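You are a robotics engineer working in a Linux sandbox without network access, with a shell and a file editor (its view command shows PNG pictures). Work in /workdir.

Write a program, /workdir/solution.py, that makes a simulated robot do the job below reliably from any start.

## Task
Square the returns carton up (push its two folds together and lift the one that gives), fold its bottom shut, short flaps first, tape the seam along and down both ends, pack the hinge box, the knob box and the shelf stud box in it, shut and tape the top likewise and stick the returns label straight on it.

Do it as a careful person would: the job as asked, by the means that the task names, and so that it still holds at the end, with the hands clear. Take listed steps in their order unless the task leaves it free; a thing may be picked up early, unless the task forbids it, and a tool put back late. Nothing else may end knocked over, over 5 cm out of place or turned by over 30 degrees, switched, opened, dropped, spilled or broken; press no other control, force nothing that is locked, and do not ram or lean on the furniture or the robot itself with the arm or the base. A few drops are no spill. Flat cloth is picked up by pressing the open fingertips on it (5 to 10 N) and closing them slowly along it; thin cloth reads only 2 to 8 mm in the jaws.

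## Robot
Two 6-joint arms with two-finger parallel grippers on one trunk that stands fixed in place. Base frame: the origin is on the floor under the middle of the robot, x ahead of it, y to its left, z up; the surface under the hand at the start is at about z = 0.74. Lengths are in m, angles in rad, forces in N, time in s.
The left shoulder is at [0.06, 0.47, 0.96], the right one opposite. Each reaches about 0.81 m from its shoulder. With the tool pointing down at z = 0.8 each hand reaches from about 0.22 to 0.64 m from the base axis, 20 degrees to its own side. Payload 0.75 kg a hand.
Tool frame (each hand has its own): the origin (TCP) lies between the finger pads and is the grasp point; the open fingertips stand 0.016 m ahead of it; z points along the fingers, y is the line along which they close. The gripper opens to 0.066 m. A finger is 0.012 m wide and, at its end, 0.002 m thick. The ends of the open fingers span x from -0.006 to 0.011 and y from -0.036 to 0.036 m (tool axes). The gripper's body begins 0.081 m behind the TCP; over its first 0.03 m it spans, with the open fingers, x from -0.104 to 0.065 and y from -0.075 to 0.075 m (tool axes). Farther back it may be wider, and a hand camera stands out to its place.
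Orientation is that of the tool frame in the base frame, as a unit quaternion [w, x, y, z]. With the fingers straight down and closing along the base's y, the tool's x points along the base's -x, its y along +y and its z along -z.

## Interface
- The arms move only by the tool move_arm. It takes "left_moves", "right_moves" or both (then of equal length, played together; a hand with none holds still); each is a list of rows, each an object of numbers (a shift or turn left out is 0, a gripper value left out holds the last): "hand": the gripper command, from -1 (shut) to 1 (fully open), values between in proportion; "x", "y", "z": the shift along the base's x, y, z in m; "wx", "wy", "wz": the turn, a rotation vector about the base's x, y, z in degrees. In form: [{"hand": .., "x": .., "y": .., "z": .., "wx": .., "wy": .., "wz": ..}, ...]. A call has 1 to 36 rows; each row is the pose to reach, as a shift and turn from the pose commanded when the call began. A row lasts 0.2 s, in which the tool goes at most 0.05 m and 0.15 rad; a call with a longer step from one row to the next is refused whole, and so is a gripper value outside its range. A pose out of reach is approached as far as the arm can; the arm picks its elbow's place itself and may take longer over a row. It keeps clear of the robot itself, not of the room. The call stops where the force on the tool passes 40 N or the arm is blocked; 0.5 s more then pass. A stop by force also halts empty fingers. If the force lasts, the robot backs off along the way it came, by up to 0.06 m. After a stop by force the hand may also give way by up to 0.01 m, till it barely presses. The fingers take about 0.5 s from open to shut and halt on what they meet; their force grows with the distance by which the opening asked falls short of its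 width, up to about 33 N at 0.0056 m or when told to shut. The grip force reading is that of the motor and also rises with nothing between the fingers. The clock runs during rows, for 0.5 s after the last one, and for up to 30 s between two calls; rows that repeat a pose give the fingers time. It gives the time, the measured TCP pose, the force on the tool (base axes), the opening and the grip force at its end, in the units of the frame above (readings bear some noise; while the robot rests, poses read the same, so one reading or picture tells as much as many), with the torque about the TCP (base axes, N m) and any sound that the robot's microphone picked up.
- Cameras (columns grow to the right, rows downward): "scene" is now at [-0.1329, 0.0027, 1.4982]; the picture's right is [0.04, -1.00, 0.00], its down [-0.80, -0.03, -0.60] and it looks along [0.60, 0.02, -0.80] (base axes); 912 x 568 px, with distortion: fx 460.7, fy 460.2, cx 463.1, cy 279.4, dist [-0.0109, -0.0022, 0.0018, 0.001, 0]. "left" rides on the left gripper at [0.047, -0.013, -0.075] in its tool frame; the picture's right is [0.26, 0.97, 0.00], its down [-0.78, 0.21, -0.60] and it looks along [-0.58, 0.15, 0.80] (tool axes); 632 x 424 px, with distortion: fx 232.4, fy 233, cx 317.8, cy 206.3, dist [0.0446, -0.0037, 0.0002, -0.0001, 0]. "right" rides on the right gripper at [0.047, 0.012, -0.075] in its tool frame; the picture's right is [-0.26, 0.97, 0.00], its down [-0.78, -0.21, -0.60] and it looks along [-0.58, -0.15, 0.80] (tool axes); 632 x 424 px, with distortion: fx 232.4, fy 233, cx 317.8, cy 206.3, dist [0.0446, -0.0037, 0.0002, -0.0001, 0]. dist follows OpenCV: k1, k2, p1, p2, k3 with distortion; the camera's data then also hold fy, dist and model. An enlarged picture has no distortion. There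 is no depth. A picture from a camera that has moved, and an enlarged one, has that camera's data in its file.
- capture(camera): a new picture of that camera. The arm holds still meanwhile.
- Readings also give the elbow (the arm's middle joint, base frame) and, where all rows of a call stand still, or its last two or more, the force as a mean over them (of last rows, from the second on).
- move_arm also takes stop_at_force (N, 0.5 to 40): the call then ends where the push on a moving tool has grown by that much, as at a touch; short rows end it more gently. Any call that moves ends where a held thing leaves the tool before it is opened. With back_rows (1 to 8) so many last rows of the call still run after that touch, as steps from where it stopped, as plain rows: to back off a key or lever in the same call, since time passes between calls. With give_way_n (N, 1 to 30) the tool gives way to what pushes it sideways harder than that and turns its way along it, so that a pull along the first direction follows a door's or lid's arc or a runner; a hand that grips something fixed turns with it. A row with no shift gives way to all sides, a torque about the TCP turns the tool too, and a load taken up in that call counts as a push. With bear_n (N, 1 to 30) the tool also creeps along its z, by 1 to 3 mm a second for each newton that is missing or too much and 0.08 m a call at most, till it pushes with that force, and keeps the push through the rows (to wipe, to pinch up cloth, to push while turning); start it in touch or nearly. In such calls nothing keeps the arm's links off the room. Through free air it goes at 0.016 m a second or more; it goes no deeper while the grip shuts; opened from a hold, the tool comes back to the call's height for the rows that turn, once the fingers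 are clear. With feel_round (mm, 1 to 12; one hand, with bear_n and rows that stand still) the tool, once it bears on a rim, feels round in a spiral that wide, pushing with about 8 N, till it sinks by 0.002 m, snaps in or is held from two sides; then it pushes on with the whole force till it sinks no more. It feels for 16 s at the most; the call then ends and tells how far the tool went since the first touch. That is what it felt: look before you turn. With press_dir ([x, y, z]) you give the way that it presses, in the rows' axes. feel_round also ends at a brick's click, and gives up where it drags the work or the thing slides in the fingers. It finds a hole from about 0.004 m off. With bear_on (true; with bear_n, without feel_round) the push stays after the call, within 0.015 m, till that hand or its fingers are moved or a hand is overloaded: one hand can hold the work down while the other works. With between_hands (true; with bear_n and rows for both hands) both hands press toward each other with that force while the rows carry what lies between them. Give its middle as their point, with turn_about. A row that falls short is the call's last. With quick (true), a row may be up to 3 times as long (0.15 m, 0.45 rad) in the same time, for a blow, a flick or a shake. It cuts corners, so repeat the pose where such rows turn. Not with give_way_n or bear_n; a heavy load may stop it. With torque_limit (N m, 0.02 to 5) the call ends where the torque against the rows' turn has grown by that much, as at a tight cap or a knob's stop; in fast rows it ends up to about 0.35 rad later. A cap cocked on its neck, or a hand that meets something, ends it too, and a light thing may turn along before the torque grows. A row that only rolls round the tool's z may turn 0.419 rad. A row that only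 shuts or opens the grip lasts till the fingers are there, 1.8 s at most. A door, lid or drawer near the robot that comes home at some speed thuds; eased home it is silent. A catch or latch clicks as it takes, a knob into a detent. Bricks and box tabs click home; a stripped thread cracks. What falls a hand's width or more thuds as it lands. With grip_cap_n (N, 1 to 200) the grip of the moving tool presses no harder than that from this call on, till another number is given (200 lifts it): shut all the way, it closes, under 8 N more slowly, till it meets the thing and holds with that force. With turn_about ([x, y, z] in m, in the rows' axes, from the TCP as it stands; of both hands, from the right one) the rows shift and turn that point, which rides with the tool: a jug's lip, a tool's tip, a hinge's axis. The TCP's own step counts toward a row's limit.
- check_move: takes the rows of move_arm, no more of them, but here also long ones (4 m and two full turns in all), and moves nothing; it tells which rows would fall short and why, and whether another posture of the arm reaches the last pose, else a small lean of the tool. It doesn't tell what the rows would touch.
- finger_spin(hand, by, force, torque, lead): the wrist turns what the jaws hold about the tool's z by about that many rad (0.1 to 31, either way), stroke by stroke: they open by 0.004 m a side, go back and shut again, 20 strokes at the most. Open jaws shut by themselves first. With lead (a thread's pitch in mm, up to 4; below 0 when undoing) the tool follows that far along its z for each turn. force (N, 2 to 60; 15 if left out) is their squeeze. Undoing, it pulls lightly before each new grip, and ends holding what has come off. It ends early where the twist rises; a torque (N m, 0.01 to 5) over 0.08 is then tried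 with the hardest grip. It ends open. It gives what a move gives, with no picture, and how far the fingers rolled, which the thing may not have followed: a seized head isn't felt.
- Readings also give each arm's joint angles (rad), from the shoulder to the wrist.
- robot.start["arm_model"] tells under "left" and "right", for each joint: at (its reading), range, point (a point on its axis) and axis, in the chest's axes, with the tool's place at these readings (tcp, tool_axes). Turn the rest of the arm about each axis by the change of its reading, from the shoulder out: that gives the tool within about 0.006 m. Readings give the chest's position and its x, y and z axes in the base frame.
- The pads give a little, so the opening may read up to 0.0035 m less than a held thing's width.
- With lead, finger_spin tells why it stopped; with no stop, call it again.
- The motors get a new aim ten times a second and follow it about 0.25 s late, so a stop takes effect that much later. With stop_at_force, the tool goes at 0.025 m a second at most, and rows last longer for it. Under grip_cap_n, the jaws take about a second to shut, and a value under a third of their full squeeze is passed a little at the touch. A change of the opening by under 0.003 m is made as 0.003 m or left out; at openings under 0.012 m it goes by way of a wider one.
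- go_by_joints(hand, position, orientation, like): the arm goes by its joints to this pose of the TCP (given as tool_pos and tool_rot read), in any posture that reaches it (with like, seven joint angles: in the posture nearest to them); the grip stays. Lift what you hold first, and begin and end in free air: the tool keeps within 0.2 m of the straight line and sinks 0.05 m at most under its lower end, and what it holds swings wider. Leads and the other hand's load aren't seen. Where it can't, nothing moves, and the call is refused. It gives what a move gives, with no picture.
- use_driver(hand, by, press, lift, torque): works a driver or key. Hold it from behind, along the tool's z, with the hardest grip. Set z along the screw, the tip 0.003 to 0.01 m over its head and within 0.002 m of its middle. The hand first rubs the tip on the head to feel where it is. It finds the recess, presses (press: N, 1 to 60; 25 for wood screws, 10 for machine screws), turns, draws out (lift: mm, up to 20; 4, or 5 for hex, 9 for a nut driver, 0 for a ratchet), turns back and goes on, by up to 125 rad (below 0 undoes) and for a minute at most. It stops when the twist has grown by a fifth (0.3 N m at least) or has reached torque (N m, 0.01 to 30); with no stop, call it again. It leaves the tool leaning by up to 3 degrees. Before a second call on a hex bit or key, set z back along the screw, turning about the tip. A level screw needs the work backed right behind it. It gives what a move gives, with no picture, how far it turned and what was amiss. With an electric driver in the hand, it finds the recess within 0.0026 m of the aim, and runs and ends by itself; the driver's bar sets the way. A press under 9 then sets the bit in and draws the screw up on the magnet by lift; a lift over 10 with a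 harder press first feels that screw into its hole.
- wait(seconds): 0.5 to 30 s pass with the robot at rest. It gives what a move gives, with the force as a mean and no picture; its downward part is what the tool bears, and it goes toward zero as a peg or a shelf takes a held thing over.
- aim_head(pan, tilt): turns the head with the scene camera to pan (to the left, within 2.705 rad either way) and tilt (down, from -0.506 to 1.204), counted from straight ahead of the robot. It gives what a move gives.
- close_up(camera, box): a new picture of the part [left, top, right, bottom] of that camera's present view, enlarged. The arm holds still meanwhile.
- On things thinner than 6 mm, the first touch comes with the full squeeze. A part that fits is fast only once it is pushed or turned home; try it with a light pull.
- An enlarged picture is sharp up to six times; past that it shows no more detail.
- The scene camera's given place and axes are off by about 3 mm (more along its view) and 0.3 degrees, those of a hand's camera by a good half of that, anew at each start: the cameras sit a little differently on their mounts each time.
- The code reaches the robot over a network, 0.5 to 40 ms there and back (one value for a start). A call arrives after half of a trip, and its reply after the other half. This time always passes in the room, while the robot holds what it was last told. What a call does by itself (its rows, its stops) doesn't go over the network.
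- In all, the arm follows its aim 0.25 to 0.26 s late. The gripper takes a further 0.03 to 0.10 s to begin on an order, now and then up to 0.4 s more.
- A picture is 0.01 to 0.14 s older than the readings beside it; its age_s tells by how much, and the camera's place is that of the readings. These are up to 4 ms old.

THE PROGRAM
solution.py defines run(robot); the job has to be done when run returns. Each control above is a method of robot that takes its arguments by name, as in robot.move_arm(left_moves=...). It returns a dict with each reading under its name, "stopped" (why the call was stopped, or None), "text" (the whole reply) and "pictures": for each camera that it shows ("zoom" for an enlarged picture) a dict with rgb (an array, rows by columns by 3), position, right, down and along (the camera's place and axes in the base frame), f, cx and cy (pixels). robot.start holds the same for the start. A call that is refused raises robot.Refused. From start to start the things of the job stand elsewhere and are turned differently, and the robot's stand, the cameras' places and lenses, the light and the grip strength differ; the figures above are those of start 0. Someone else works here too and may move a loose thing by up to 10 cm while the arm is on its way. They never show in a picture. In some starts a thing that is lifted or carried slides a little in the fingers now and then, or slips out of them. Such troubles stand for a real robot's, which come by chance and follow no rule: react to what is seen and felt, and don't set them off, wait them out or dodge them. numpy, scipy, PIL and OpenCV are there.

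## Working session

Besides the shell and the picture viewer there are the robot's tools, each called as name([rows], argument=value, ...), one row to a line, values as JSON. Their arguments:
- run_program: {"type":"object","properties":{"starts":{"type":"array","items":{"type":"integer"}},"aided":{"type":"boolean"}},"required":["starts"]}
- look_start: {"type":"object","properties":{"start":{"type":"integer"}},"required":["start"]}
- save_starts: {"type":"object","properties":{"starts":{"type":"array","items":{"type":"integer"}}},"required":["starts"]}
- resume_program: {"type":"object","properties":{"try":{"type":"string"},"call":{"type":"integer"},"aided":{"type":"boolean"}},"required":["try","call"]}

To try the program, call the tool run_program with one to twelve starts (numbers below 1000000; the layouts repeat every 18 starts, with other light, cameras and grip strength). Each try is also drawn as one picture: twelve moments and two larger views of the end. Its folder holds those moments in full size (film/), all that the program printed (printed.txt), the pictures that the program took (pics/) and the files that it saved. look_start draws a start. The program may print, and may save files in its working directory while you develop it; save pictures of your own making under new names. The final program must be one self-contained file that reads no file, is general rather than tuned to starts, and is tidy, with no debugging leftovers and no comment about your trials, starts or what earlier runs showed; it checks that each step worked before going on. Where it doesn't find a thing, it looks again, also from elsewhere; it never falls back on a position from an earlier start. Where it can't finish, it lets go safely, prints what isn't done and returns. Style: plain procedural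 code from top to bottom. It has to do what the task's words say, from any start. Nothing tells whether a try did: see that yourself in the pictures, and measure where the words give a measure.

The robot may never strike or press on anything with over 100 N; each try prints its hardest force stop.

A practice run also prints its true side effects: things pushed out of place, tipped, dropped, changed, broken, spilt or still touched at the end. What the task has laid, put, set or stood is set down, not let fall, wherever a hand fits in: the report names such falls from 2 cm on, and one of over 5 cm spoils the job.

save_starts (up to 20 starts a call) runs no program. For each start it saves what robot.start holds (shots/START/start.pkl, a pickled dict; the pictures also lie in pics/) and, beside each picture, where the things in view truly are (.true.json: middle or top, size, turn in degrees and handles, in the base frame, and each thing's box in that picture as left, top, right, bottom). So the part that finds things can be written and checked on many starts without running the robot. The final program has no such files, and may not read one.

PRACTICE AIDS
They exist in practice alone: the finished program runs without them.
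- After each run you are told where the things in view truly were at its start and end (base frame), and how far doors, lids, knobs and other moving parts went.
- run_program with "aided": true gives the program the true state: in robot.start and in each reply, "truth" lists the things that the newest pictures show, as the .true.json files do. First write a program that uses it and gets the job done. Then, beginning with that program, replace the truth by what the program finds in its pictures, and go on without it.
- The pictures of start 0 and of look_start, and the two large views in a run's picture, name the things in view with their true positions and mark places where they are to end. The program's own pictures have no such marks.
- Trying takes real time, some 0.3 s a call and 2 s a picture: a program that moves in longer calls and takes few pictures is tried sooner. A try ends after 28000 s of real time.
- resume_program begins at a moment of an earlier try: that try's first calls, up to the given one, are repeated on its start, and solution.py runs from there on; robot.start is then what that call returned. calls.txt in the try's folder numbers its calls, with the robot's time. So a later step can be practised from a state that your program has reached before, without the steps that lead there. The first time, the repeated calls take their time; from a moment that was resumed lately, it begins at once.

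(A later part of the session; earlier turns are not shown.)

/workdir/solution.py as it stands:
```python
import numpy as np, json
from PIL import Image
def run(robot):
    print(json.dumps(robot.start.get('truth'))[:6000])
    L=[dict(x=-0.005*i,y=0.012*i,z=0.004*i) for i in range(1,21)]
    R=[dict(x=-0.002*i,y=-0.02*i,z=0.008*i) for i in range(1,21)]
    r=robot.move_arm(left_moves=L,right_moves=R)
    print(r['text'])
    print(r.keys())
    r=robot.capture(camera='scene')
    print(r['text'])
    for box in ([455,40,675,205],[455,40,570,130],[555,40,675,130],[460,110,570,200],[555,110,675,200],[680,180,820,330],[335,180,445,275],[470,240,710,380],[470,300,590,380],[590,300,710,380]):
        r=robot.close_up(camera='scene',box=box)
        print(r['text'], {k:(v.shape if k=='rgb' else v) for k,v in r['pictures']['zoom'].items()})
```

```bash
cd /workdir; ls -R runs/002_start0 | head -70; cut -c1-1200 runs/002_start0/printed.txt | head -60; cat runs/002_start0/calls.txt
```

```text
runs/002_start0:
calls.txt
film
film.png
pics
printed.txt
solution.py

runs/002_start0/film:
00_0s.png
01_0s.png
02_0s.png
03_5s.png
04_5s.png
05_5s.png
06_5s.png
07_5s.png
08_5s.png
09_5s.png
10_5s.png
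11_5s.png

runs/002_start0/pics:
000_left.json
000_left.png
000_right.json
000_right.png
000_scene.json
000_scene.png
002_scene.json
002_scene.png
003_zoom.json
003_zoom.png
004_zoom.json
004_zoom.png
005_zoom.json
005_zoom.png
006_zoom.json
006_zoom.png
007_zoom.json
007_zoom.png
008_zoom.json
008_zoom.png
009_zoom.json
009_zoom.png
010_zoom.json
010_zoom.png
011_zoom.json
011_zoom.png
012_zoom.json
012_zoom.png
[{"name": "returns carton", "centre": [0.375, -0.132, 0.742], "size": [0.22, 0.101, 0.004], "yaw": -90.0, "tilt": 0, "foot_top_z": [0.74, 0.743]}, {"name": "hinge box", "centre": [0.338, 0.208, 0.759], "size": [0.1, 0.052, 0.038], "yaw": -56.0, "tilt": 0, "foot_top_z": [0.74, 0.778]}, {"name": "returns carton inside", "top": [0.331, -0.133, 0.818], "size": [0.208, 0.138], "yaw": -90.0}, {"name": "knob box", "centre": [0.325, 0.058, 0.759], "size": [0.08, 0.045, 0.038], "yaw": 24.0, "tilt": 0, "foot_top_z": [0.74, 0.778]}, {"name": "shelf stud box", "centre": [0.531, 0.038, 0.754], "size": [0.065, 0.042, 0.028], "yaw": 117.0, "tilt": 0, "foot_top_z": [0.74, 0.768]}, {"name": "returns label", "centre": [0.523, 0.204, 0.815], "size": [0.076, 0.114, 0.0], "yaw": -117.0, "tilt": 0, "foot_top_z": [0.814, 0.816]}, {"name": "returns carton left wall", "centre": [0.375, -0.097, 0.748], "moves": "turns", "axis": [-1.0, -0.01, 0.0], "pivot": [0.376, -0.172, 0.749], "now": 2.0, "shut_open": [90.0, 0.0]}, {"name": "returns carton left bottom flap", "centre": [0.29, -0.098, 0.748], "handles": [[0.261, -0.122, 0.749]], "moves": "turns", "axis": [0.01, -1.0, 0.03], "pivot": [0.328, -0.097, 0.748],
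t: 4.5
left_tool_pos: [0.2734, 0.4294, 1.0721]
left_tool_rot: [-0.004, 0.0, 1.0, -0.001]
left_contact_force: [3.1, 0.3, 1.3]
left_ft_torque: [0.01, -0.03, 0.08]
left_opening: 0.066
left_grip_force: 0.1
left_joint angles: [0.187, -0.463, 0.0, 1.977, 0.003, 1.635, 0.185]
left_elbow: [-0.0189, 0.485, 1.255]
right_tool_pos: [0.295, -0.5097, 1.1612]
right_tool_rot: [-0.008, -0.002, 1.0, 0.002]
right_contact_force: [-3.2, 1.5, -2.6]
right_ft_torque: [0.03, -0.03, -0.09]
right_opening: 0.066
right_grip_force: 0.0
right_joint angles: [-0.169, -0.333, 0.0, 1.571, 0.002, 1.92, -0.173]
right_elbow: [0.0191, -0.4629, 1.2631]
left joints allow a turn about the tool's z of: [3.142, -2.793]
right joints allow a turn about the tool's z of: [3.142, -2.793]
chest position: [0.0001, 0.0001, 0.9602]
chest axes: [[1.0, 0.0, 0.0], [0.0, 1.0, 0.0], [0.0, 0.0, 1.0]]
head pan, tilt: [0.037, 0.925]
dict_keys(['stopped', 'text', 't', 'left_tool_pos', 'left_tool_rot', 'left_contact_force', 'left_ft_torque', 'left_opening', 'left_grip_force', 'left_joint angles', 'left_elbow', 'right_tool_pos', 'right_tool_rot', 'right_contact_force', 'right_ft_torque', 'right_opening', 'right_grip_force', 'right_joint angles', 'right_elbow', "left joints allow a turn about the tool's z of", "right joints allow a turn about the tool's z of", 'chest position', 'chest axes', 'head pan, tilt', 'truth', 'pictures'])
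taken
3.42 times; it has an f, cx and cy of its own {'position': array([-0.1329,  0.0027,  1.4982]), 'right': array([ 0.0363, -0.9993,  0.    ]), 'down': array([-0.798, -0.029, -0.602]), 'along': array([ 0.6016,  0.0219, -0.7985]), 'f': 1575.1, 'cx': 105.7, 'cy': 826.4, 'age_s': 0.037, 'rgb': (572, 912, 3)}
6.27 times; it has an f, cx and cy of its own {'position': array([-0.1329,  0.0027,  1.4982]), 'right': array([ 0.0363, -0.9993,  0.    ]), 'down': array([-0.798, -0.029, -0.602]), 'along': array([ 0.6016,  0.0219, -0.7985]), 'f': 2887.3, 'cx': 145.5, 'cy': 1511.8, 'age_s': 0.02, 'rgb': (572, 912, 3)}
6.23 times; it has an f, cx and cy of its own {'position': array([-0.1329,  0.0027,  1.4982]), 'right': array([ 0.0363, -0.9993,  0.    ]), 'down': array([-0.798, -0.029, -0.602]), 'along': array([ 0.6016,  0.0219, -0.7985]), 'f': 2871.5, 'cx': -495.1, 'cy': 1506.6, 'age_s': 0.037, 'rgb': (572, 912, 3)}
6.30 times; it has an f, cx and cy of its own {'position': array([-0.1329,  0.0027,  1.4982]), 'right': array([ 0.0363, -0.9993,  0.    ]), 'down': array([-0.798, -0.029, -0.602]), 'along': array([ 0.6016,  0.0219, -0.7985]), 'f': 2903.3, 'cx': 128.4, 'cy': 1072.9, 'age_s': 0.031, 'rgb': (572, 912, 3)}
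6.28 times; it has an f, cx and cy of its own {'position': array([-0.1329,  0.0027,  1.4982]), 'right': array([ 0.0363, -0.9993,  0.    ]), 'down': array([-0.798, -0.029, -0.602]), 'along': array([ 0.6016,  0.0219, -0.7985]), 'f': 2895.3, 'cx': -501.5, 'cy': 1072.1, 'age_s': 0.047, 'rgb': (572, 912, 3)}
3.78 times; it has an f, cx and cy of its own {'position': array([-0.1329,  0.0027,  1.4982]), 'right': array([ 0.0363, -0.9993,  0.    ]), 'down': array([-0.798, -0.029, -0.602]), 'along': array([ 0.6016,  0.0219, -0.7985]), 'f': 1739.7, 'cx': -632.2, 'cy': 380.7, 'age_s': 0.031, 'rgb': (572, 912, 3)}
5.99 times; it has an f, cx and cy of its own {'position': array([-0.1329,  0.0027,  1.4982]), 'right': array([ 0.0363, -0.9993,  0.    ]), 'down': array([-0.798, -0.029, -0.602]), 'along': array([ 0.6016,  0.0219, -0.7985]), 'f': 2758.2, 'cx': 894.7, 'cy': 598.1, 'age_s': 0.048, 'rgb': (572, 912, 3)}
3.79 times; it has an f, cx and cy of its own {'position': array([-0.1329,  0.0027,  1.4982]), 'right': array([ 0.0363, -0.9993,  0.    ]), 'down': array([-0.798, -0.029, -0.602]), 'along': array([ 0.6016,  0.0219, -0.7985]), 'f': 1746.5, 'cx': -26.1, 'cy': 170.4, 'age_s': 0.031, 'rgb': (572, 912, 3)}
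7.14 times; it has an f, cx and cy of its own {'position': array([-0.1329,  0.0027,  1.4982]), 'right': array([ 0.0363, -0.9993,  0.    ]), 'down': array([-0.798, -0.029, -0.602]), 'along': array([ 0.6016,  0.0219, -0.7985]), 'f': 3288.6, 'cx': -21.3, 'cy': -147.0, 'age_s': 0.048, 'rgb': (572, 912, 3)}
7.12 times; it has an f, cx and cy of its own {'position': array([-0.1329,  0.0027,  1.4982]), 'right': array([ 0.0363, -0.9993,  0.    ]), 'down': array([-0.798, -0.029, -0.602]), 'along': array([ 0.6016,  0.0219, -0.7985]), 'f': 3281.7, 'cx': -876.5, 'cy': -145.6, 'age_s': 0.031, 'rgb': (572, 912, 3)}
1 4.5 s move_arm
2 4.6 s capture
3 4.6 s close_up
4 4.7 s close_up
5 4.7 s close_up
6 4.8 s close_up
7 4.8 s close_up
8 4.9 s close_up
9 4.9 s close_up
10 5.0 s close_up
11 5.0 s close_up
12 5.1 s close_up
```

View /workdir/runs/002_start0/film.png

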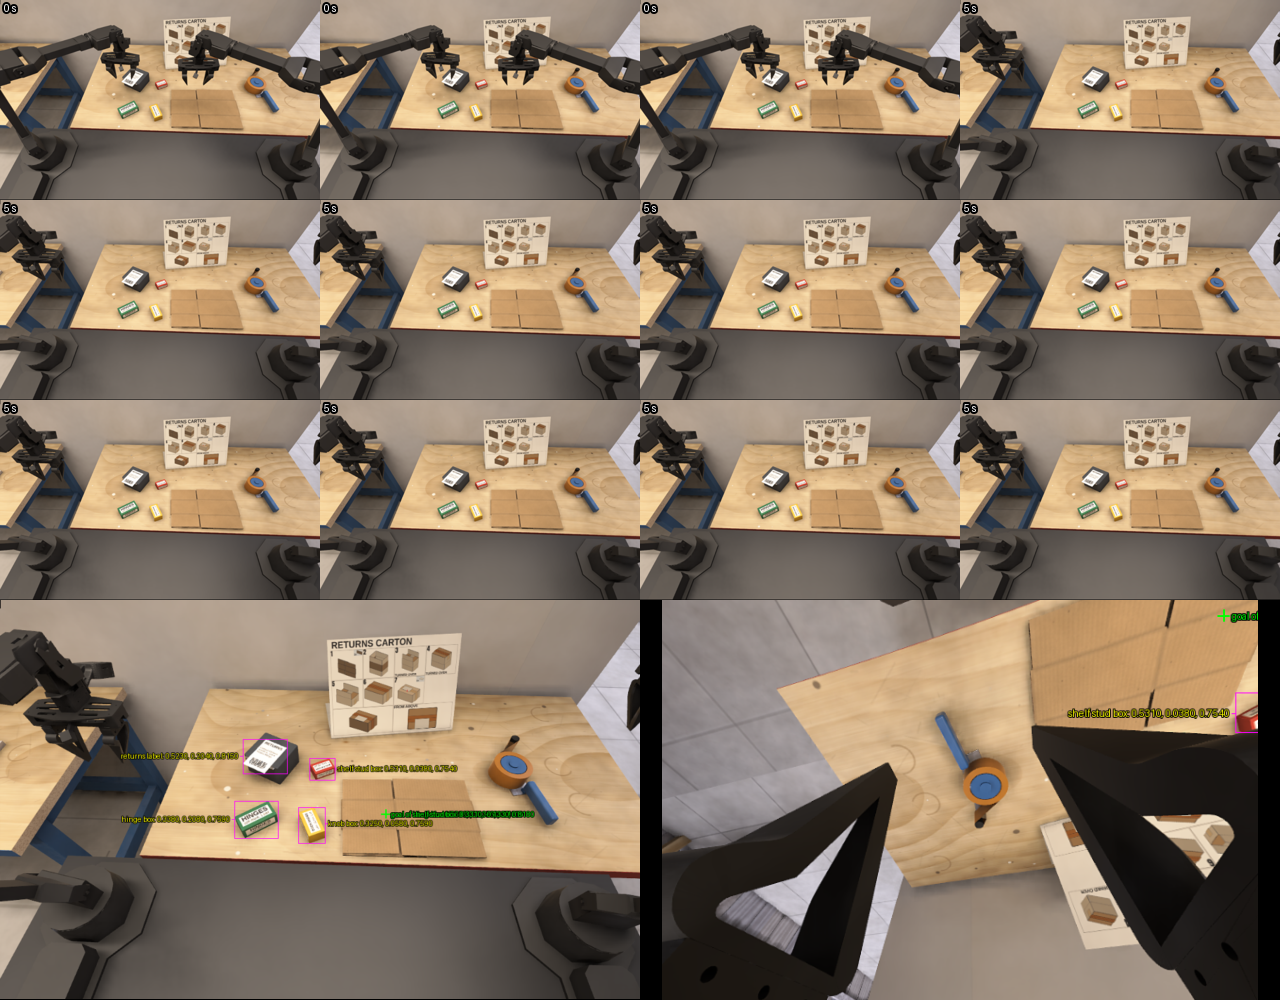

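```bash
cd /workdir; mkdir -p tools; cat > tools/mont.py <<'E'
import sys
from PIL import Image, ImageDraw
# mont.py out cols width files...
out=sys.argv[1]; cols=int(sys.argv[2]); w=int(sys.argv[3]); fs=sys.argv[4:]
ims=[Image.open(f).convert('RGB') for f in fs]
h=max(int(i.height*w/i.width) for i in ims)
rows=(len(ims)+cols-1)//cols
W=Image.new('RGB',(cols*w,rows*h))
for k,(i,f) in enumerate(zip(ims,fs)):
    j=i.resize((w,int(i.height*w/i.width)),Image.LANCZOS)
    ImageDraw.Draw(j).text((3,3),'/'.join(f.split('/')[-3:]).replace('/pics','').replace('/film',''),fill=(255,255,0),stroke_width=1,stroke_fill=(0,0,0))
    W.paste(j,((k%cols)*w,(k//cols)*h))
W.save(out)
E
python3 tools/mont.py m.png 2 912 runs/002_start0/pics/00[4567]_zoom.png; python3 tools/mont.py m2.png 2 912 runs/002_start0/pics/00[89]_zoom.png runs/002_start0/pics/01[01]_zoom.png
```

```text
(no output)
```

View /workdir/m.png

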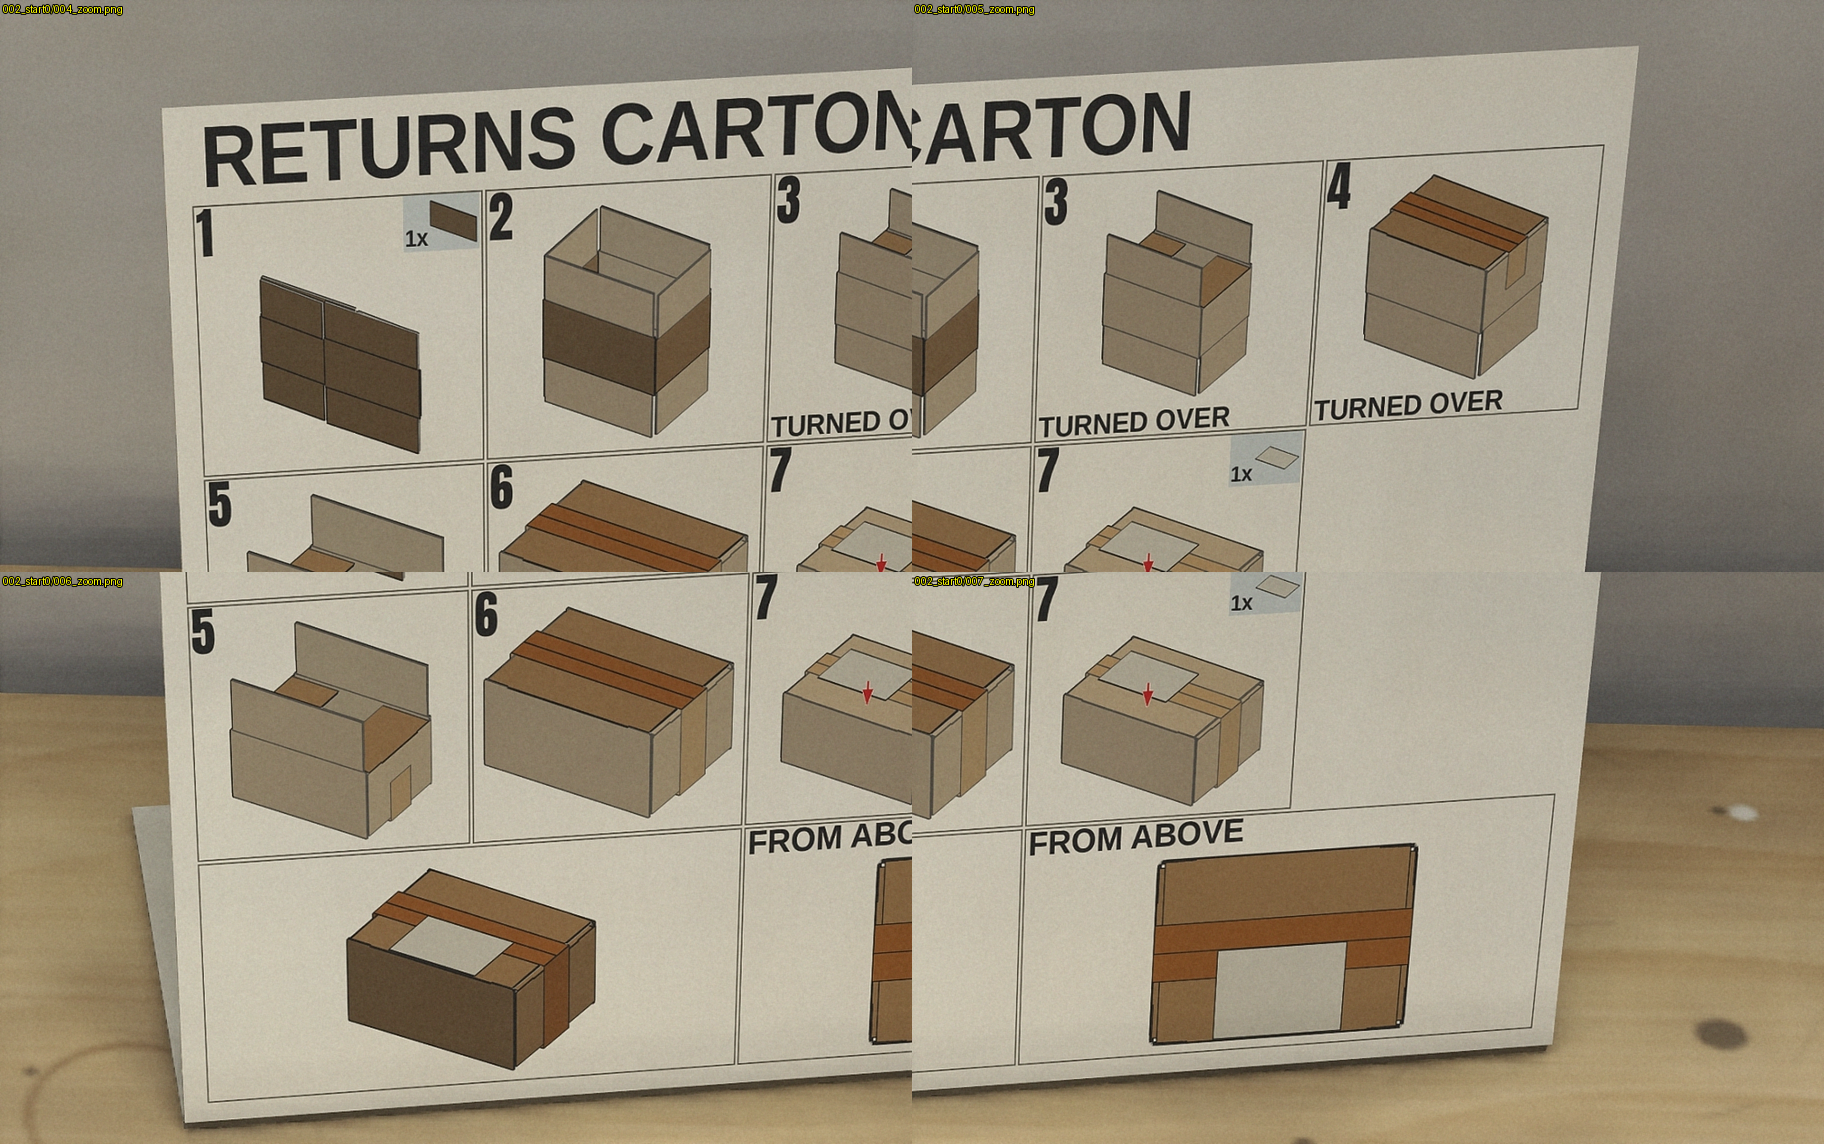

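View /workdir/m2.png

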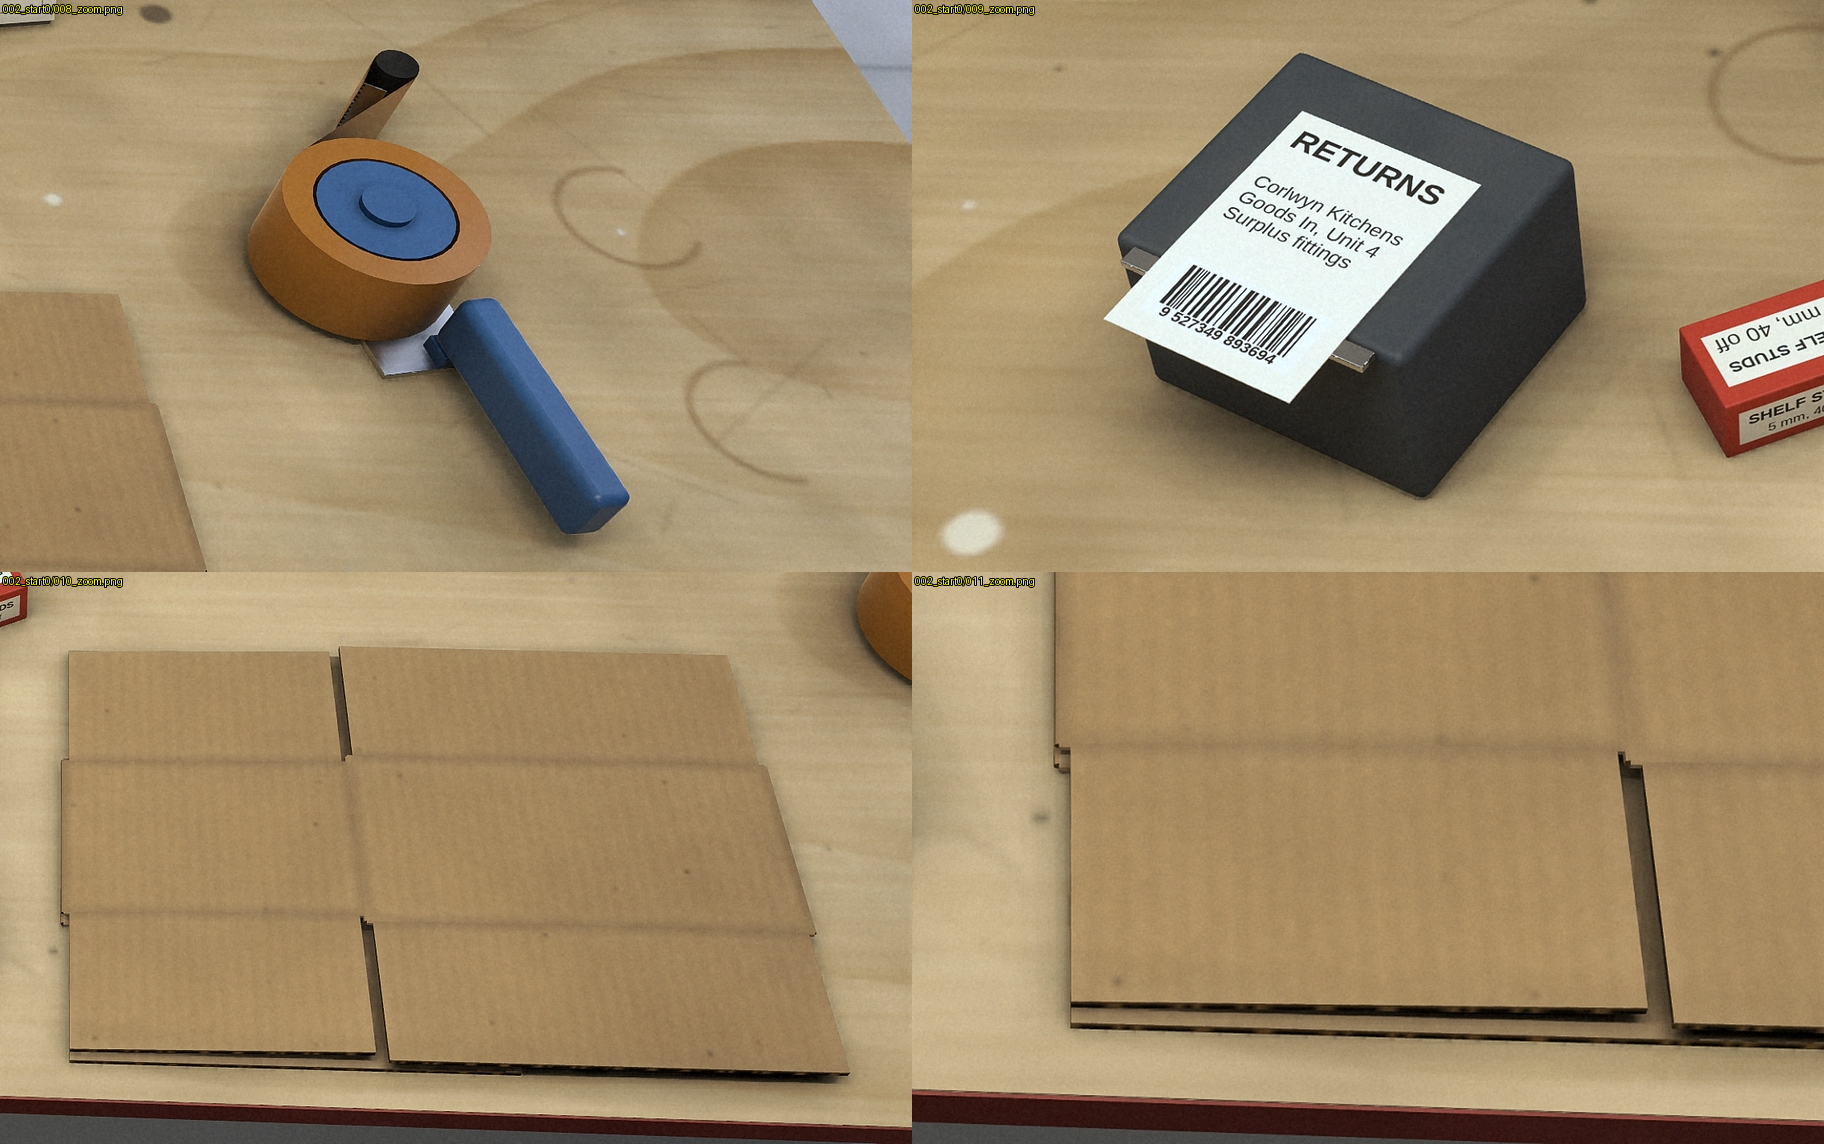

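```bash
cd /workdir; mkdir -p dev; cat > dev/lib0.py <<'E'
import json, time
import numpy as np, cv2
from scipy.spatial.transform import Rotation as Rot, Slerp
np.set_printoptions(precision=4, suppress=True, linewidth=160)
S = {}
def A(*v): return np.array(v, float)
def unit(v): return np.asarray(v, float) / np.linalg.norm(v)
def rot(axis, deg): return Rot.from_rotvec(unit(axis) * np.radians(deg)).as_matrix()
X, Y, Z = np.eye(3)
DOWN = np.diag([-1., 1, -1])
def frame(z, y):
    z = unit(z); y = unit(np.asarray(y, float) - z * np.dot(y, z))
    return np.column_stack([np.cross(y, z), y, z])
def framex(z, x):
    z = unit(z); x = unit(np.asarray(x, float) - z * np.dot(x, z))
    return np.column_stack([x, np.cross(z, x), z])
def pose(h):
    r = S['r']; q = r[h + '_tool_rot']
    return np.array(r[h + '_tool_pos'], float), Rot.from_quat([q[1], q[2], q[3], q[0]]).as_matrix()
def init(robot):
    S['robot'] = robot; S['r'] = robot.start
    S['cmd'] = {h: pose(h) for h in ('left', 'right')}
def angle(Ra, Rb): return np.linalg.norm(Rot.from_matrix(Ra @ Rb.T).as_rotvec())
def path(h, pts):
    return pts
def move(left=None, right=None, v=0.2, w=0.7, **kw):
    """pts: list of (p, R, hand) absolute; both lists equally long"""
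    plan = {h: p for h, p in (('left', left), ('right', right)) if p is not None}
    plan = {h: (p if isinstance(p, list) else [p]) for h, p in plan.items()}
    rows = {h: [] for h in plan}
    cur = {h: S['cmd'][h] for h in plan}
    for i in range(max(len(p) for p in plan.values())):
        n = 1; tg = {}
        for h, pts in plan.items():
            t = tuple(pts[min(i, len(pts) - 1)]) + (None, None)
            p = cur[h][0] if t[0] is None else np.asarray(t[0], float); R = cur[h][1] if t[1] is None else t[1]
            tg[h] = (p, R, t[2])
            n = max(n, int(np.ceil(np.linalg.norm(p - cur[h][0]) / (0.2 * v) - 1e-6)), int(np.ceil(angle(R, cur[h][1]) / (0.2 * w) - 1e-6)))
        for h in plan:
            p, R, g = tg[h]; rv = Rot.from_matrix(R @ cur[h][1].T).as_rotvec()
            for k in range(1, n + 1):
                rows[h].append((cur[h][0] + (p - cur[h][0]) * k / n, Rot.from_rotvec(rv * k / n).as_matrix() @ cur[h][1], g))
            cur[h] = (p, R)
    N = len(next(iter(rows.values())))
    for a in range(0, N, 36):
        args = {}
        for h in plan:
            p0, R0 = S['cmd'][h]; out = []
            for p, R, g in rows[h][a:a + 36]:
                d = p - p0; rv = np.degrees(Rot.from_matrix(R @ R0.T).as_rotvec())
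                row = dict(x=d[0], y=d[1], z=d[2], wx=rv[0], wy=rv[1], wz=rv[2])
                if g is not None: row['hand'] = g
                out.append({k: float(x) for k, x in row.items()})
            args[h + '_moves'] = out
        r = S['r'] = S['robot'].move_arm(**args, **kw)
        for h in plan:
            S['cmd'][h] = rows[h][a:a + 36][-1][:2]
        if r['stopped']:
            print('STOPPED', r['stopped'])
            for h in plan: S['cmd'][h] = pose(h)
            break
    return r
def show(tag=''):
    r = S['r']
    for h in ('left', 'right'):
        p, R = pose(h)
        print(tag, 't=%.1f' % r['t'], h[0], p, 'err', np.round((p - S['cmd'][h][0]) * 1000, 1), '%.1fdeg' % np.degrees(angle(R, S['cmd'][h][1])), 'F', r[h + '_contact_force'], 'op', r[h + '_opening'], r[h + '_grip_force'], 'q', r[h + '_joint angles'])
def truth(name=None):
    d = {t['name']: t for t in S['r'].get('truth', [])}
    return d if name is None else d.get(name)
def snap(cam='scene'):
    r = S['robot'].capture(camera=cam); S['cap'] = r
    return r['pictures'][cam]
def project(pic, P):
    d = np.asarray(P, float) - pic['position']
    z = d @ pic['along']
    return np.stack([pic['cx'] + pic['f'] * (d @ pic['right']) / z, pic['cy'] + pic['f'] * (d @ pic['down']) / z], -1)
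def zoom(P, size, cam='scene', pic=None):
    pic = pic or S['robot'].start['pictures'][cam]
    pic = {k: (np.array(v) if k in ('position', 'right', 'down', 'along') else v) for k, v in pic.items()}
    u, v = project(pic, P); s = pic['f'] * size / ((np.asarray(P) - pic['position']) @ pic['along']) / 2
    H, W = pic['rgb'].shape[:2]
    box = [max(0, u - 1.6 * s), max(0, v - s), min(W, u + 1.6 * s), min(H, v + s)]
    r = S['robot'].close_up(camera=cam, box=[int(b) for b in box]); S['cap'] = r
    return r['pictures']['zoom']
CAMP = {'left': A(0.047, -0.013, -0.075), 'right': A(0.047, 0.012, -0.075)}
E
cat > dev/e1.py <<'E'
def run(robot):
    init(robot)
    G=A(0.52,-0.52,0.77)
    move(left=(A(0.27,0.35,1.05),DOWN), right=(A(0.3,-0.45,1.0),DOWN))
    print(S['r']['pictures'].keys())
    cam_along=unit(A(-0.58,-0.15,0.8))
    Rc=np.column_stack([unit(A(-0.26,0.97,0)),unit(A(-0.78,-0.21,-0.6)),cam_along])
    for tcp,R in [(A(0.5,-0.52,0.88),rot(Y,35)@DOWN),(A(0.52,-0.42,0.85),rot(Z,-90)@DOWN),(A(0.55,-0.40,0.80),rot(Z,-90)@rot(Y,-15)@DOWN),(A(0.50,-0.52,0.92),DOWN),(A(0.52,-0.64,0.90),rot(Z,90)@DOWN),(A(0.52,-0.64,0.80),rot(Z,90)@rot(Y,-15)@DOWN)]:
        move(right=(tcp,R)); show()
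        p=snap('right'); print([t for t in S['cap']['truth'] if 'gun' in t['name']])
        zoom(A(0.55,-0.51,0.77),0.16,'right',p)
E
cat > b.sh <<'E'
#!/bin/bash
cd /workdir; cat "$@" > solution.py; python3 -m py_compile solution.py && echo built
E
chmod +x b.sh; ./b.sh dev/lib0.py dev/e1.py
```

```text
built
```

run_program(starts=[0], aided=true)

```text
start 0: the program ran to its end; ended at 16 s after 19 calls; force stops 0; side effects: none; picture: runs/003_start0/film.png
truly, at the start (base frame, m): returns carton middle [0.375, -0.132, 0.742], turned -90.0 degrees; hinge box middle [0.338, 0.208, 0.759], turned -56.0 degrees; returns carton inside top [0.331, -0.133, 0.818], turned -90.0 degrees; knob box middle [0.325, 0.058, 0.759], turned 24.0 degrees; shelf stud box middle [0.531, 0.038, 0.754], turned 117.0 degrees; returns label middle [0.523, 0.204, 0.815], turned -117.0 degrees; returns carton left wall middle [0.375, -0.097, 0.748], turned to 2.0 degrees (shut 90.0, open 0.0); returns carton left bottom flap middle [0.29, -0.098, 0.748], turned to 0.0 degrees (shut 90.0, open 0.0); returns carton front bottom flap middle [0.287, -0.133, 0.742], turned to 0.0 degrees (shut 90.0, open 0.0); label feeder middle [0.546, 0.193, 0.777], turned -117.0 degrees; returns carton left top flap middle [0.46, -0.097, 0.748], turned to 0.0 degrees (shut 90.0, open 0.0); returns carton front top flap middle [0.464, -0.132, 0.742], turned to 0.0 degrees (shut 90.0, open 0.0); returns carton back wall middle [0.376, -0.282, 0.751], turned to 178.0 degrees (shut 90.0, open 0.0); returns carton back bottom flap middle [0.288, -0.283, 0.751], turned to 0.0 degrees (shut 90.0, open 0.0); returns carton back top flap middle [0.465, -0.282, 0.751], turned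 to 0.0 degrees (shut 90.0, open 0.0)
truly, at the end (base frame, m): returns carton middle [0.375, -0.132, 0.742], turned -90.0 degrees; hinge box middle [0.338, 0.208, 0.759], turned -56.0 degrees; returns carton inside top [0.331, -0.133, 0.818], turned -90.0 degrees; knob box middle [0.325, 0.058, 0.759], turned 24.0 degrees; shelf stud box middle [0.531, 0.038, 0.754], turned 117.0 degrees; returns label middle [0.523, 0.204, 0.815], turned -117.0 degrees; blue tape gun middle [0.5, -0.542, 0.769], turned 10.0 degrees; returns carton right top flap middle [0.462, -0.317, 0.744], turned to -0.0 degrees (shut 90.0, open 0.0); returns carton right wall middle [0.377, -0.318, 0.744], turned to 2.0 degrees (shut 90.0, open 0.0); returns carton back top flap middle [0.465, -0.282, 0.751], turned to 0.0 degrees (shut 90.0, open 0.0); returns carton back wall middle [0.376, -0.282, 0.751], turned to 178.0 degrees (shut 90.0, open 0.0); returns carton right bottom flap middle [0.292, -0.318, 0.744], turned to -0.0 degrees (shut 90.0, open 0.0); returns carton back bottom flap middle [0.288, -0.283, 0.751], turned to 0.0 degrees (shut 90.0, open 0.0); label feeder middle [0.546, 0.193, 0.777], turned -117.0 degrees
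truly, parts that move: returns carton left wall turns from 90 (shut) to 0 (open) degrees: 2 at the start, 2 to 2 on the way, 2 at the end; returns carton left bottom flap turns from 90 (shut) to 0 (open) degrees: 0 at the start, 0 to 0 on the way, 0 at the end; returns carton front bottom flap turns from 90 (shut) to 0 (open) degrees: 0 at the start, 0 to 0 on the way, 0 at the end; returns carton left top flap turns from 90 (shut) to 0 (open) degrees: 0 at the start, 0 to 0 on the way, 0 at the end; returns carton front top flap turns from 90 (shut) to 0 (open) degrees: 0 at the start, 0 to 0 on the way, 0 at the end; returns carton back wall turns from 90 (shut) to 0 (open) degrees: 178 at the start, 178 to 178 on the way, 178 at the end; returns carton back bottom flap turns from 90 (shut) to 0 (open) degrees: 0 at the start, 0 to 0 on the way, 0 at the end; returns carton back top flap turns from 90 (shut) to 0 (open) degrees: 0 at the start, 0 to 0 on the way, 0 at the end
e': [0.5, -0.542, 0.769], 'size': [0.307, 0.125, 0.058], 'yaw': 10.0, 'tilt': 0, 'foot_top_z': [0.74, 0.798], 'handles': [[0.411, -0.575, 0.769]]}]
 t=7.3 l [0.2717 0.3469 1.0557] err [ 1.7 -3.1  5.7] 0.4deg F [2.4, -2.2, 0.8] op 0.066 0.1 q [0.525, -0.38, 0.0, 1.969, 0.002, 1.548, 0.525]
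 t=7.3 r [ 0.5169 -0.4204  0.8446] err [-3.1 -0.4 -5.4] 1.3deg F [4.9, 0.3, -1.2] op 0.066 0.0 q [0.113, 0.524, 0.0, 1.555, -0.014, 1.082, 1.686]
[{'name': 'blue tape gun', 'centre': [0.5, -0.542, 0.769], 'size': [0.307, 0.125, 0.058], 'yaw': 10.0, 'tilt': 0, 'foot_top_z': [0.74, 0.798], 'handles': [[0.411, -0.575, 0.769]]}]
 t=8.4 l [0.2717 0.3469 1.0557] err [ 1.7 -3.1  5.7] 0.4deg F [2.5, -1.7, 1.4] op 0.066 0.0 q [0.525, -0.38, 0.0, 1.969, 0.002, 1.548, 0.525]
 t=8.4 r [ 0.5429 -0.3998  0.8013] err [-7.1  0.2  1.3] 0.8deg F [-4.5, -1.2, 1.2] op 0.066 0.0 q [0.25, 0.712, 0.0, 1.398, -0.291, 1.117, 1.95]
[{'name': 'blue tape gun', 'centre': [0.5, -0.542, 0.769], 'size': [0.307, 0.125, 0.058], 'yaw': 10.0, 'tilt': 0, 'foot_top_z': [0.74, 0.798], 'handles': [[0.411, -0.575, 0.769]]}]
 t=11.4 l [0.2717 0.3469 1.0557] err [ 1.7 -3.1  5.7] 0.4deg F [2.3, -1.3, 1.6] op 0.066 0.0 q [0.525, -0.38, 0.0, 1.969, 0.002, 1.548, 0.525]
 t=11.4 r [ 0.4954 -0.5183  0.9124] err [-4.6  1.7 -7.6] 2.0deg F [0.4, 1.0, -1.4] op 0.066 0.1 q [-0.119, 0.368, 0.0, 1.567, 0.021, 1.237, -0.117]
[{'name': 'blue tape gun', 'centre': [0.5, -0.542, 0.769], 'size': [0.307, 0.125, 0.058], 'yaw': 10.0, 'tilt': 0, 'foot_top_z': [0.74, 0.798], 'handles': [[0.411, -0.575, 0.769]]}]
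 t=14.4 l [0.2717 0.3469 1.0557] err [ 1.7 -3.1  5.7] 0.4deg F [2.5, -1.0, 0.9] op 0.066 0.0 q [0.525, -0.38, 0.0, 1.969, 0.002, 1.548, 0.525]
 t=14.4 r [ 0.5169 -0.6353  0.9007] err [-3.1  4.7  0.7] 2.6deg F [-4.7, 2.0, -0.2] op 0.066 0.1 q [-0.351, 0.548, 0.0, 1.309, 0.007, 1.33, -1.918]
[{'name': 'blue tape gun', 'centre': [0.5, -0.542, 0.769], 'size': [0.307, 0.125, 0.058], 'yaw': 10.0, 'tilt': 0, 'foot_top_z': [0.74, 0.798], 'handles': [[0.411, -0.575, 0.769]]}]
 t=15.9 l [0.2717 0.3469 1.0557] err [ 1.7 -3.1  5.7] 0.4deg F [2.6, -1.7, 1.8] op 0.066 0.0 q [0.525, -0.38, 0.0, 1.969, 0.002, 1.548, 0.525]
 t=15.9 r [ 0.5166 -0.6337  0.8029] err [-3.4  6.3  2.9] 2.8deg F [-3.8, 1.8, 1.3] op 0.066 0.0 q [-0.442, 0.759, 0.0, 1.304, 0.248, 1.25, -2.108]
[{'name': 'blue tape gun', 'centre': [0.5, -0.542, 0.769], 'size': [0.307, 0.125, 0.058], 'yaw': 10.0, 'tilt': 0, 'foot_top_z': [0.74, 0.798], 'handles': [[0.411, -0.575, 0.769]]}]
```

```bash
cd /workdir; head -2 runs/003_start0/printed.txt | cut -c1-300; ls runs/003_start0/pics | grep png | tr '\n' ' '; python3 tools/mont.py m.png 3 632 runs/003_start0/pics/*_zoom.png
```

```text
dict_keys([])
 t=4.3 l [0.2717 0.3469 1.0557] err [ 1.7 -3.1  5.7] 0.4deg F [2.1, -1.0, 0.7] op 0.066 0.1 q [0.525, -0.38, 0.0, 1.969, 0.002, 1.548, 0.525]
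000_left.png 000_right.png 000_scene.png 003_right.png 004_zoom.png 007_right.png 008_zoom.png 010_right.png 011_zoom.png 013_right.png 014_zoom.png 017_right.png 018_zoom.png 020_right.png 021_zoom.png 
```

View /workdir/m.png

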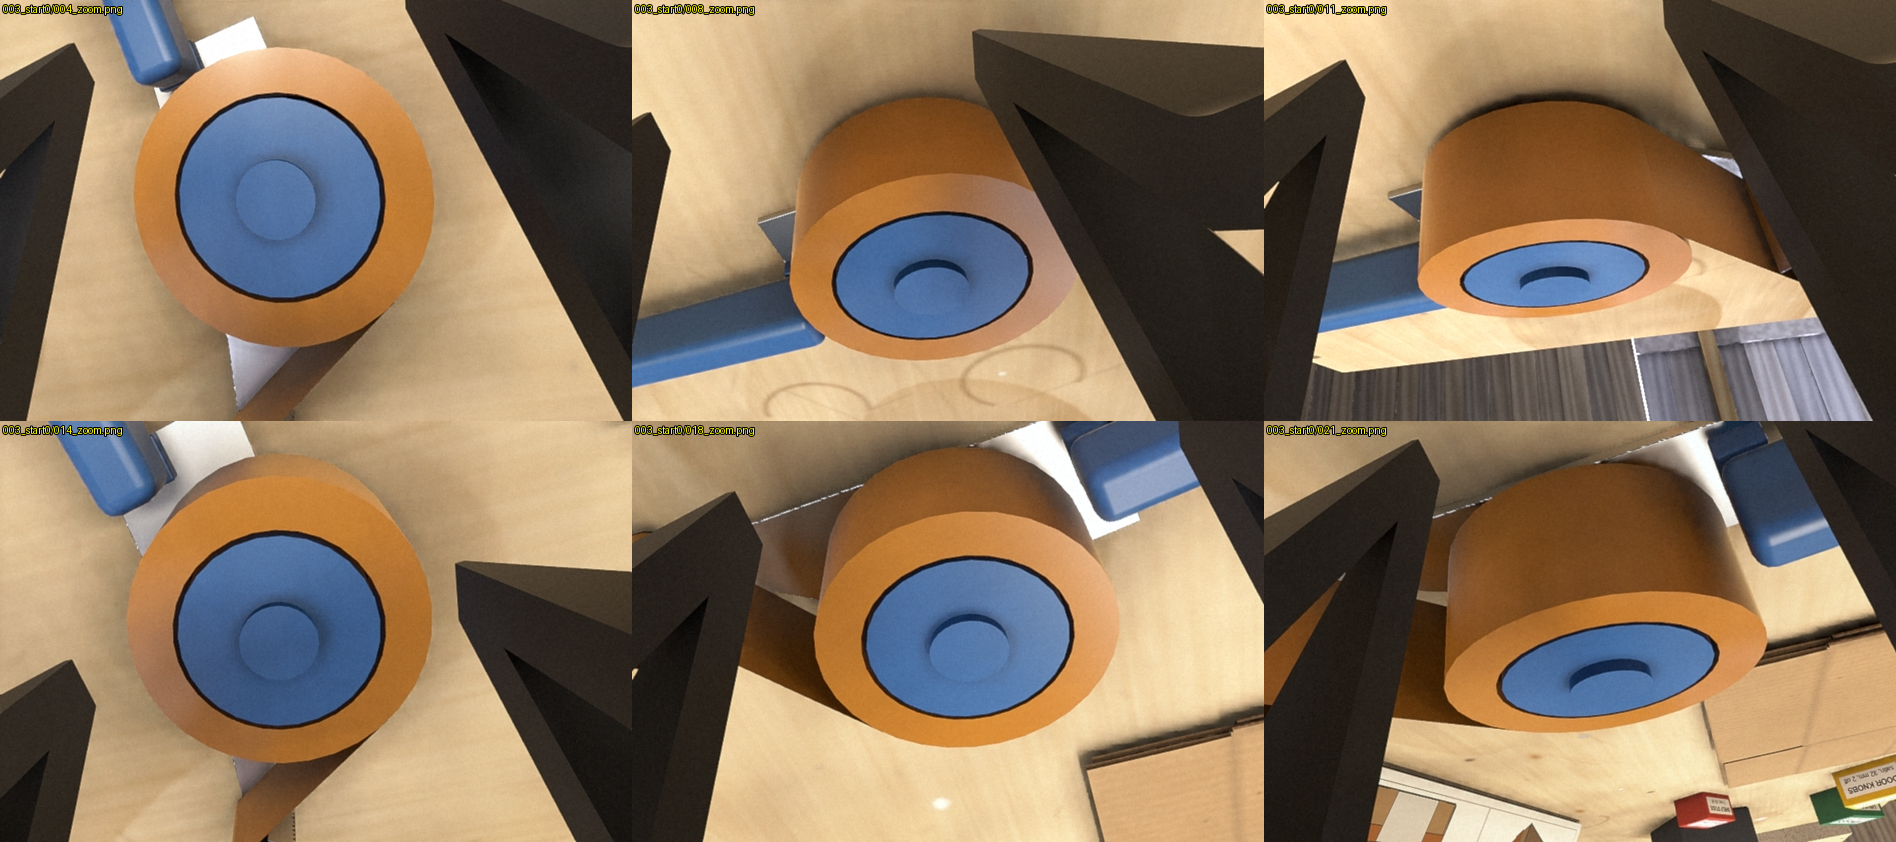

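```bash
cd /workdir; cat > dev/e1.py <<'E'
def run(robot):
    init(robot)
    move(left=(A(0.27,0.35,1.05),DOWN), right=(A(0.3,-0.45,1.0),DOWN))
    for tcp,R in [(A(0.68,-0.53,0.86),rot(Y,35)@DOWN),(A(0.62,-0.53,0.88),rot(Y,10)@DOWN),(A(0.64,-0.47,0.82),rot(Z,-90)@DOWN),(A(0.64,-0.43,0.78),rot(Z,-90)@rot(Y,-20)@DOWN),(A(0.56,-0.52,0.92),DOWN),(A(0.61,-0.62,0.80),rot(Z,90)@rot(Y,-5)@DOWN)]:
        move(right=(tcp,R))
        p=snap('right')
        zoom(A(0.635,-0.525,0.77),0.14,'right',p)
E
./b.sh dev/lib0.py dev/e1.py
```

```text
built
```

run_program(starts=[0], aided=true)

```text
start 0: the program ran to its end; ended at 17 s after 19 calls; force stops 0; side effects: none; picture: runs/004_start0/film.png
truly, at the start (base frame, m): returns carton middle [0.375, -0.132, 0.742], turned -90.0 degrees; hinge box middle [0.338, 0.208, 0.759], turned -56.0 degrees; returns carton inside top [0.331, -0.133, 0.818], turned -90.0 degrees; knob box middle [0.325, 0.058, 0.759], turned 24.0 degrees; shelf stud box middle [0.531, 0.038, 0.754], turned 117.0 degrees; returns label middle [0.523, 0.204, 0.815], turned -117.0 degrees; returns carton left wall middle [0.375, -0.097, 0.748], turned to 2.0 degrees (shut 90.0, open 0.0); returns carton left bottom flap middle [0.29, -0.098, 0.748], turned to 0.0 degrees (shut 90.0, open 0.0); returns carton front bottom flap middle [0.287, -0.133, 0.742], turned to 0.0 degrees (shut 90.0, open 0.0); label feeder middle [0.546, 0.193, 0.777], turned -117.0 degrees; returns carton left top flap middle [0.46, -0.097, 0.748], turned to 0.0 degrees (shut 90.0, open 0.0); returns carton front top flap middle [0.464, -0.132, 0.742], turned to 0.0 degrees (shut 90.0, open 0.0); returns carton back wall middle [0.376, -0.282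, 0.751], turned to 178.0 degrees (shut 90.0, open 0.0); returns carton back bottom flap middle [0.288, -0.283, 0.751], turned to 0.0 degrees (shut 90.0, open 0.0); returns carton back top flap middle [0.465, -0.282, 0.751], turned to 0.0 degrees (shut 90.0, open 0.0)
truly, at the end (base frame, m): returns carton middle [0.375, -0.132, 0.742], turned -90.0 degrees; hinge box middle [0.338, 0.208, 0.759], turned -56.0 degrees; returns carton inside top [0.331, -0.133, 0.818], turned -90.0 degrees; knob box middle [0.325, 0.058, 0.759], turned 24.0 degrees; shelf stud box middle [0.531, 0.038, 0.754], turned 117.0 degrees; returns label middle [0.523, 0.204, 0.815], turned -117.0 degrees; blue tape gun middle [0.5, -0.542, 0.769], turned 10.0 degrees; returns carton right top flap middle [0.462, -0.317, 0.744], turned to -0.0 degrees (shut 90.0, open 0.0); returns carton right wall middle [0.377, -0.318, 0.744], turned to 2.0 degrees (shut 90.0, open 0.0); returns carton back top flap middle [0.465, -0.282, 0.751], turned to 0.0 degrees (shut 90.0, open 0.0); returns carton back wall middle [0.376, -0.282, 0.751], turned to 178.0 degrees (shut 90.0, open 0.0); returns carton back bottom flap middle [0.288, -0.283, 0.751], turned to 0.0 degrees (shut 90.0, open 0.0); label feeder middle [0.546, 0.193, 0.777], turned -117.0 degrees
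truly, parts that move: returns carton left wall turns from 90 (shut) to 0 (open) degrees: 2 at the start, 2 to 2 on the way, 2 at the end; returns carton left bottom flap turns from 90 (shut) to 0 (open) degrees: 0 at the start, 0 to 0 on the way, 0 at the end; returns carton front bottom flap turns from 90 (shut) to 0 (open) degrees: 0 at the start, 0 to 0 on the way, 0 at the end; returns carton left top flap turns from 90 (shut) to 0 (open) degrees: 0 at the start, 0 to 0 on the way, 0 at the end; returns carton front top flap turns from 90 (shut) to 0 (open) degrees: 0 at the start, 0 to 0 on the way, 0 at the end; returns carton back wall turns from 90 (shut) to 0 (open) degrees: 178 at the start, 178 to 178 on the way, 178 at the end; returns carton back bottom flap turns from 90 (shut) to 0 (open) degrees: 0 at the start, 0 to 0 on the way, 0 at the end; returns carton back top flap turns from 90 (shut) to 0 (open) degrees: 0 at the start, 0 to 0 on the way, 0 at the end
```

```bash
cd /workdir; python3 tools/mont.py m.png 3 632 runs/004_start0/pics/*_zoom.png
```

```text
(no output)
```

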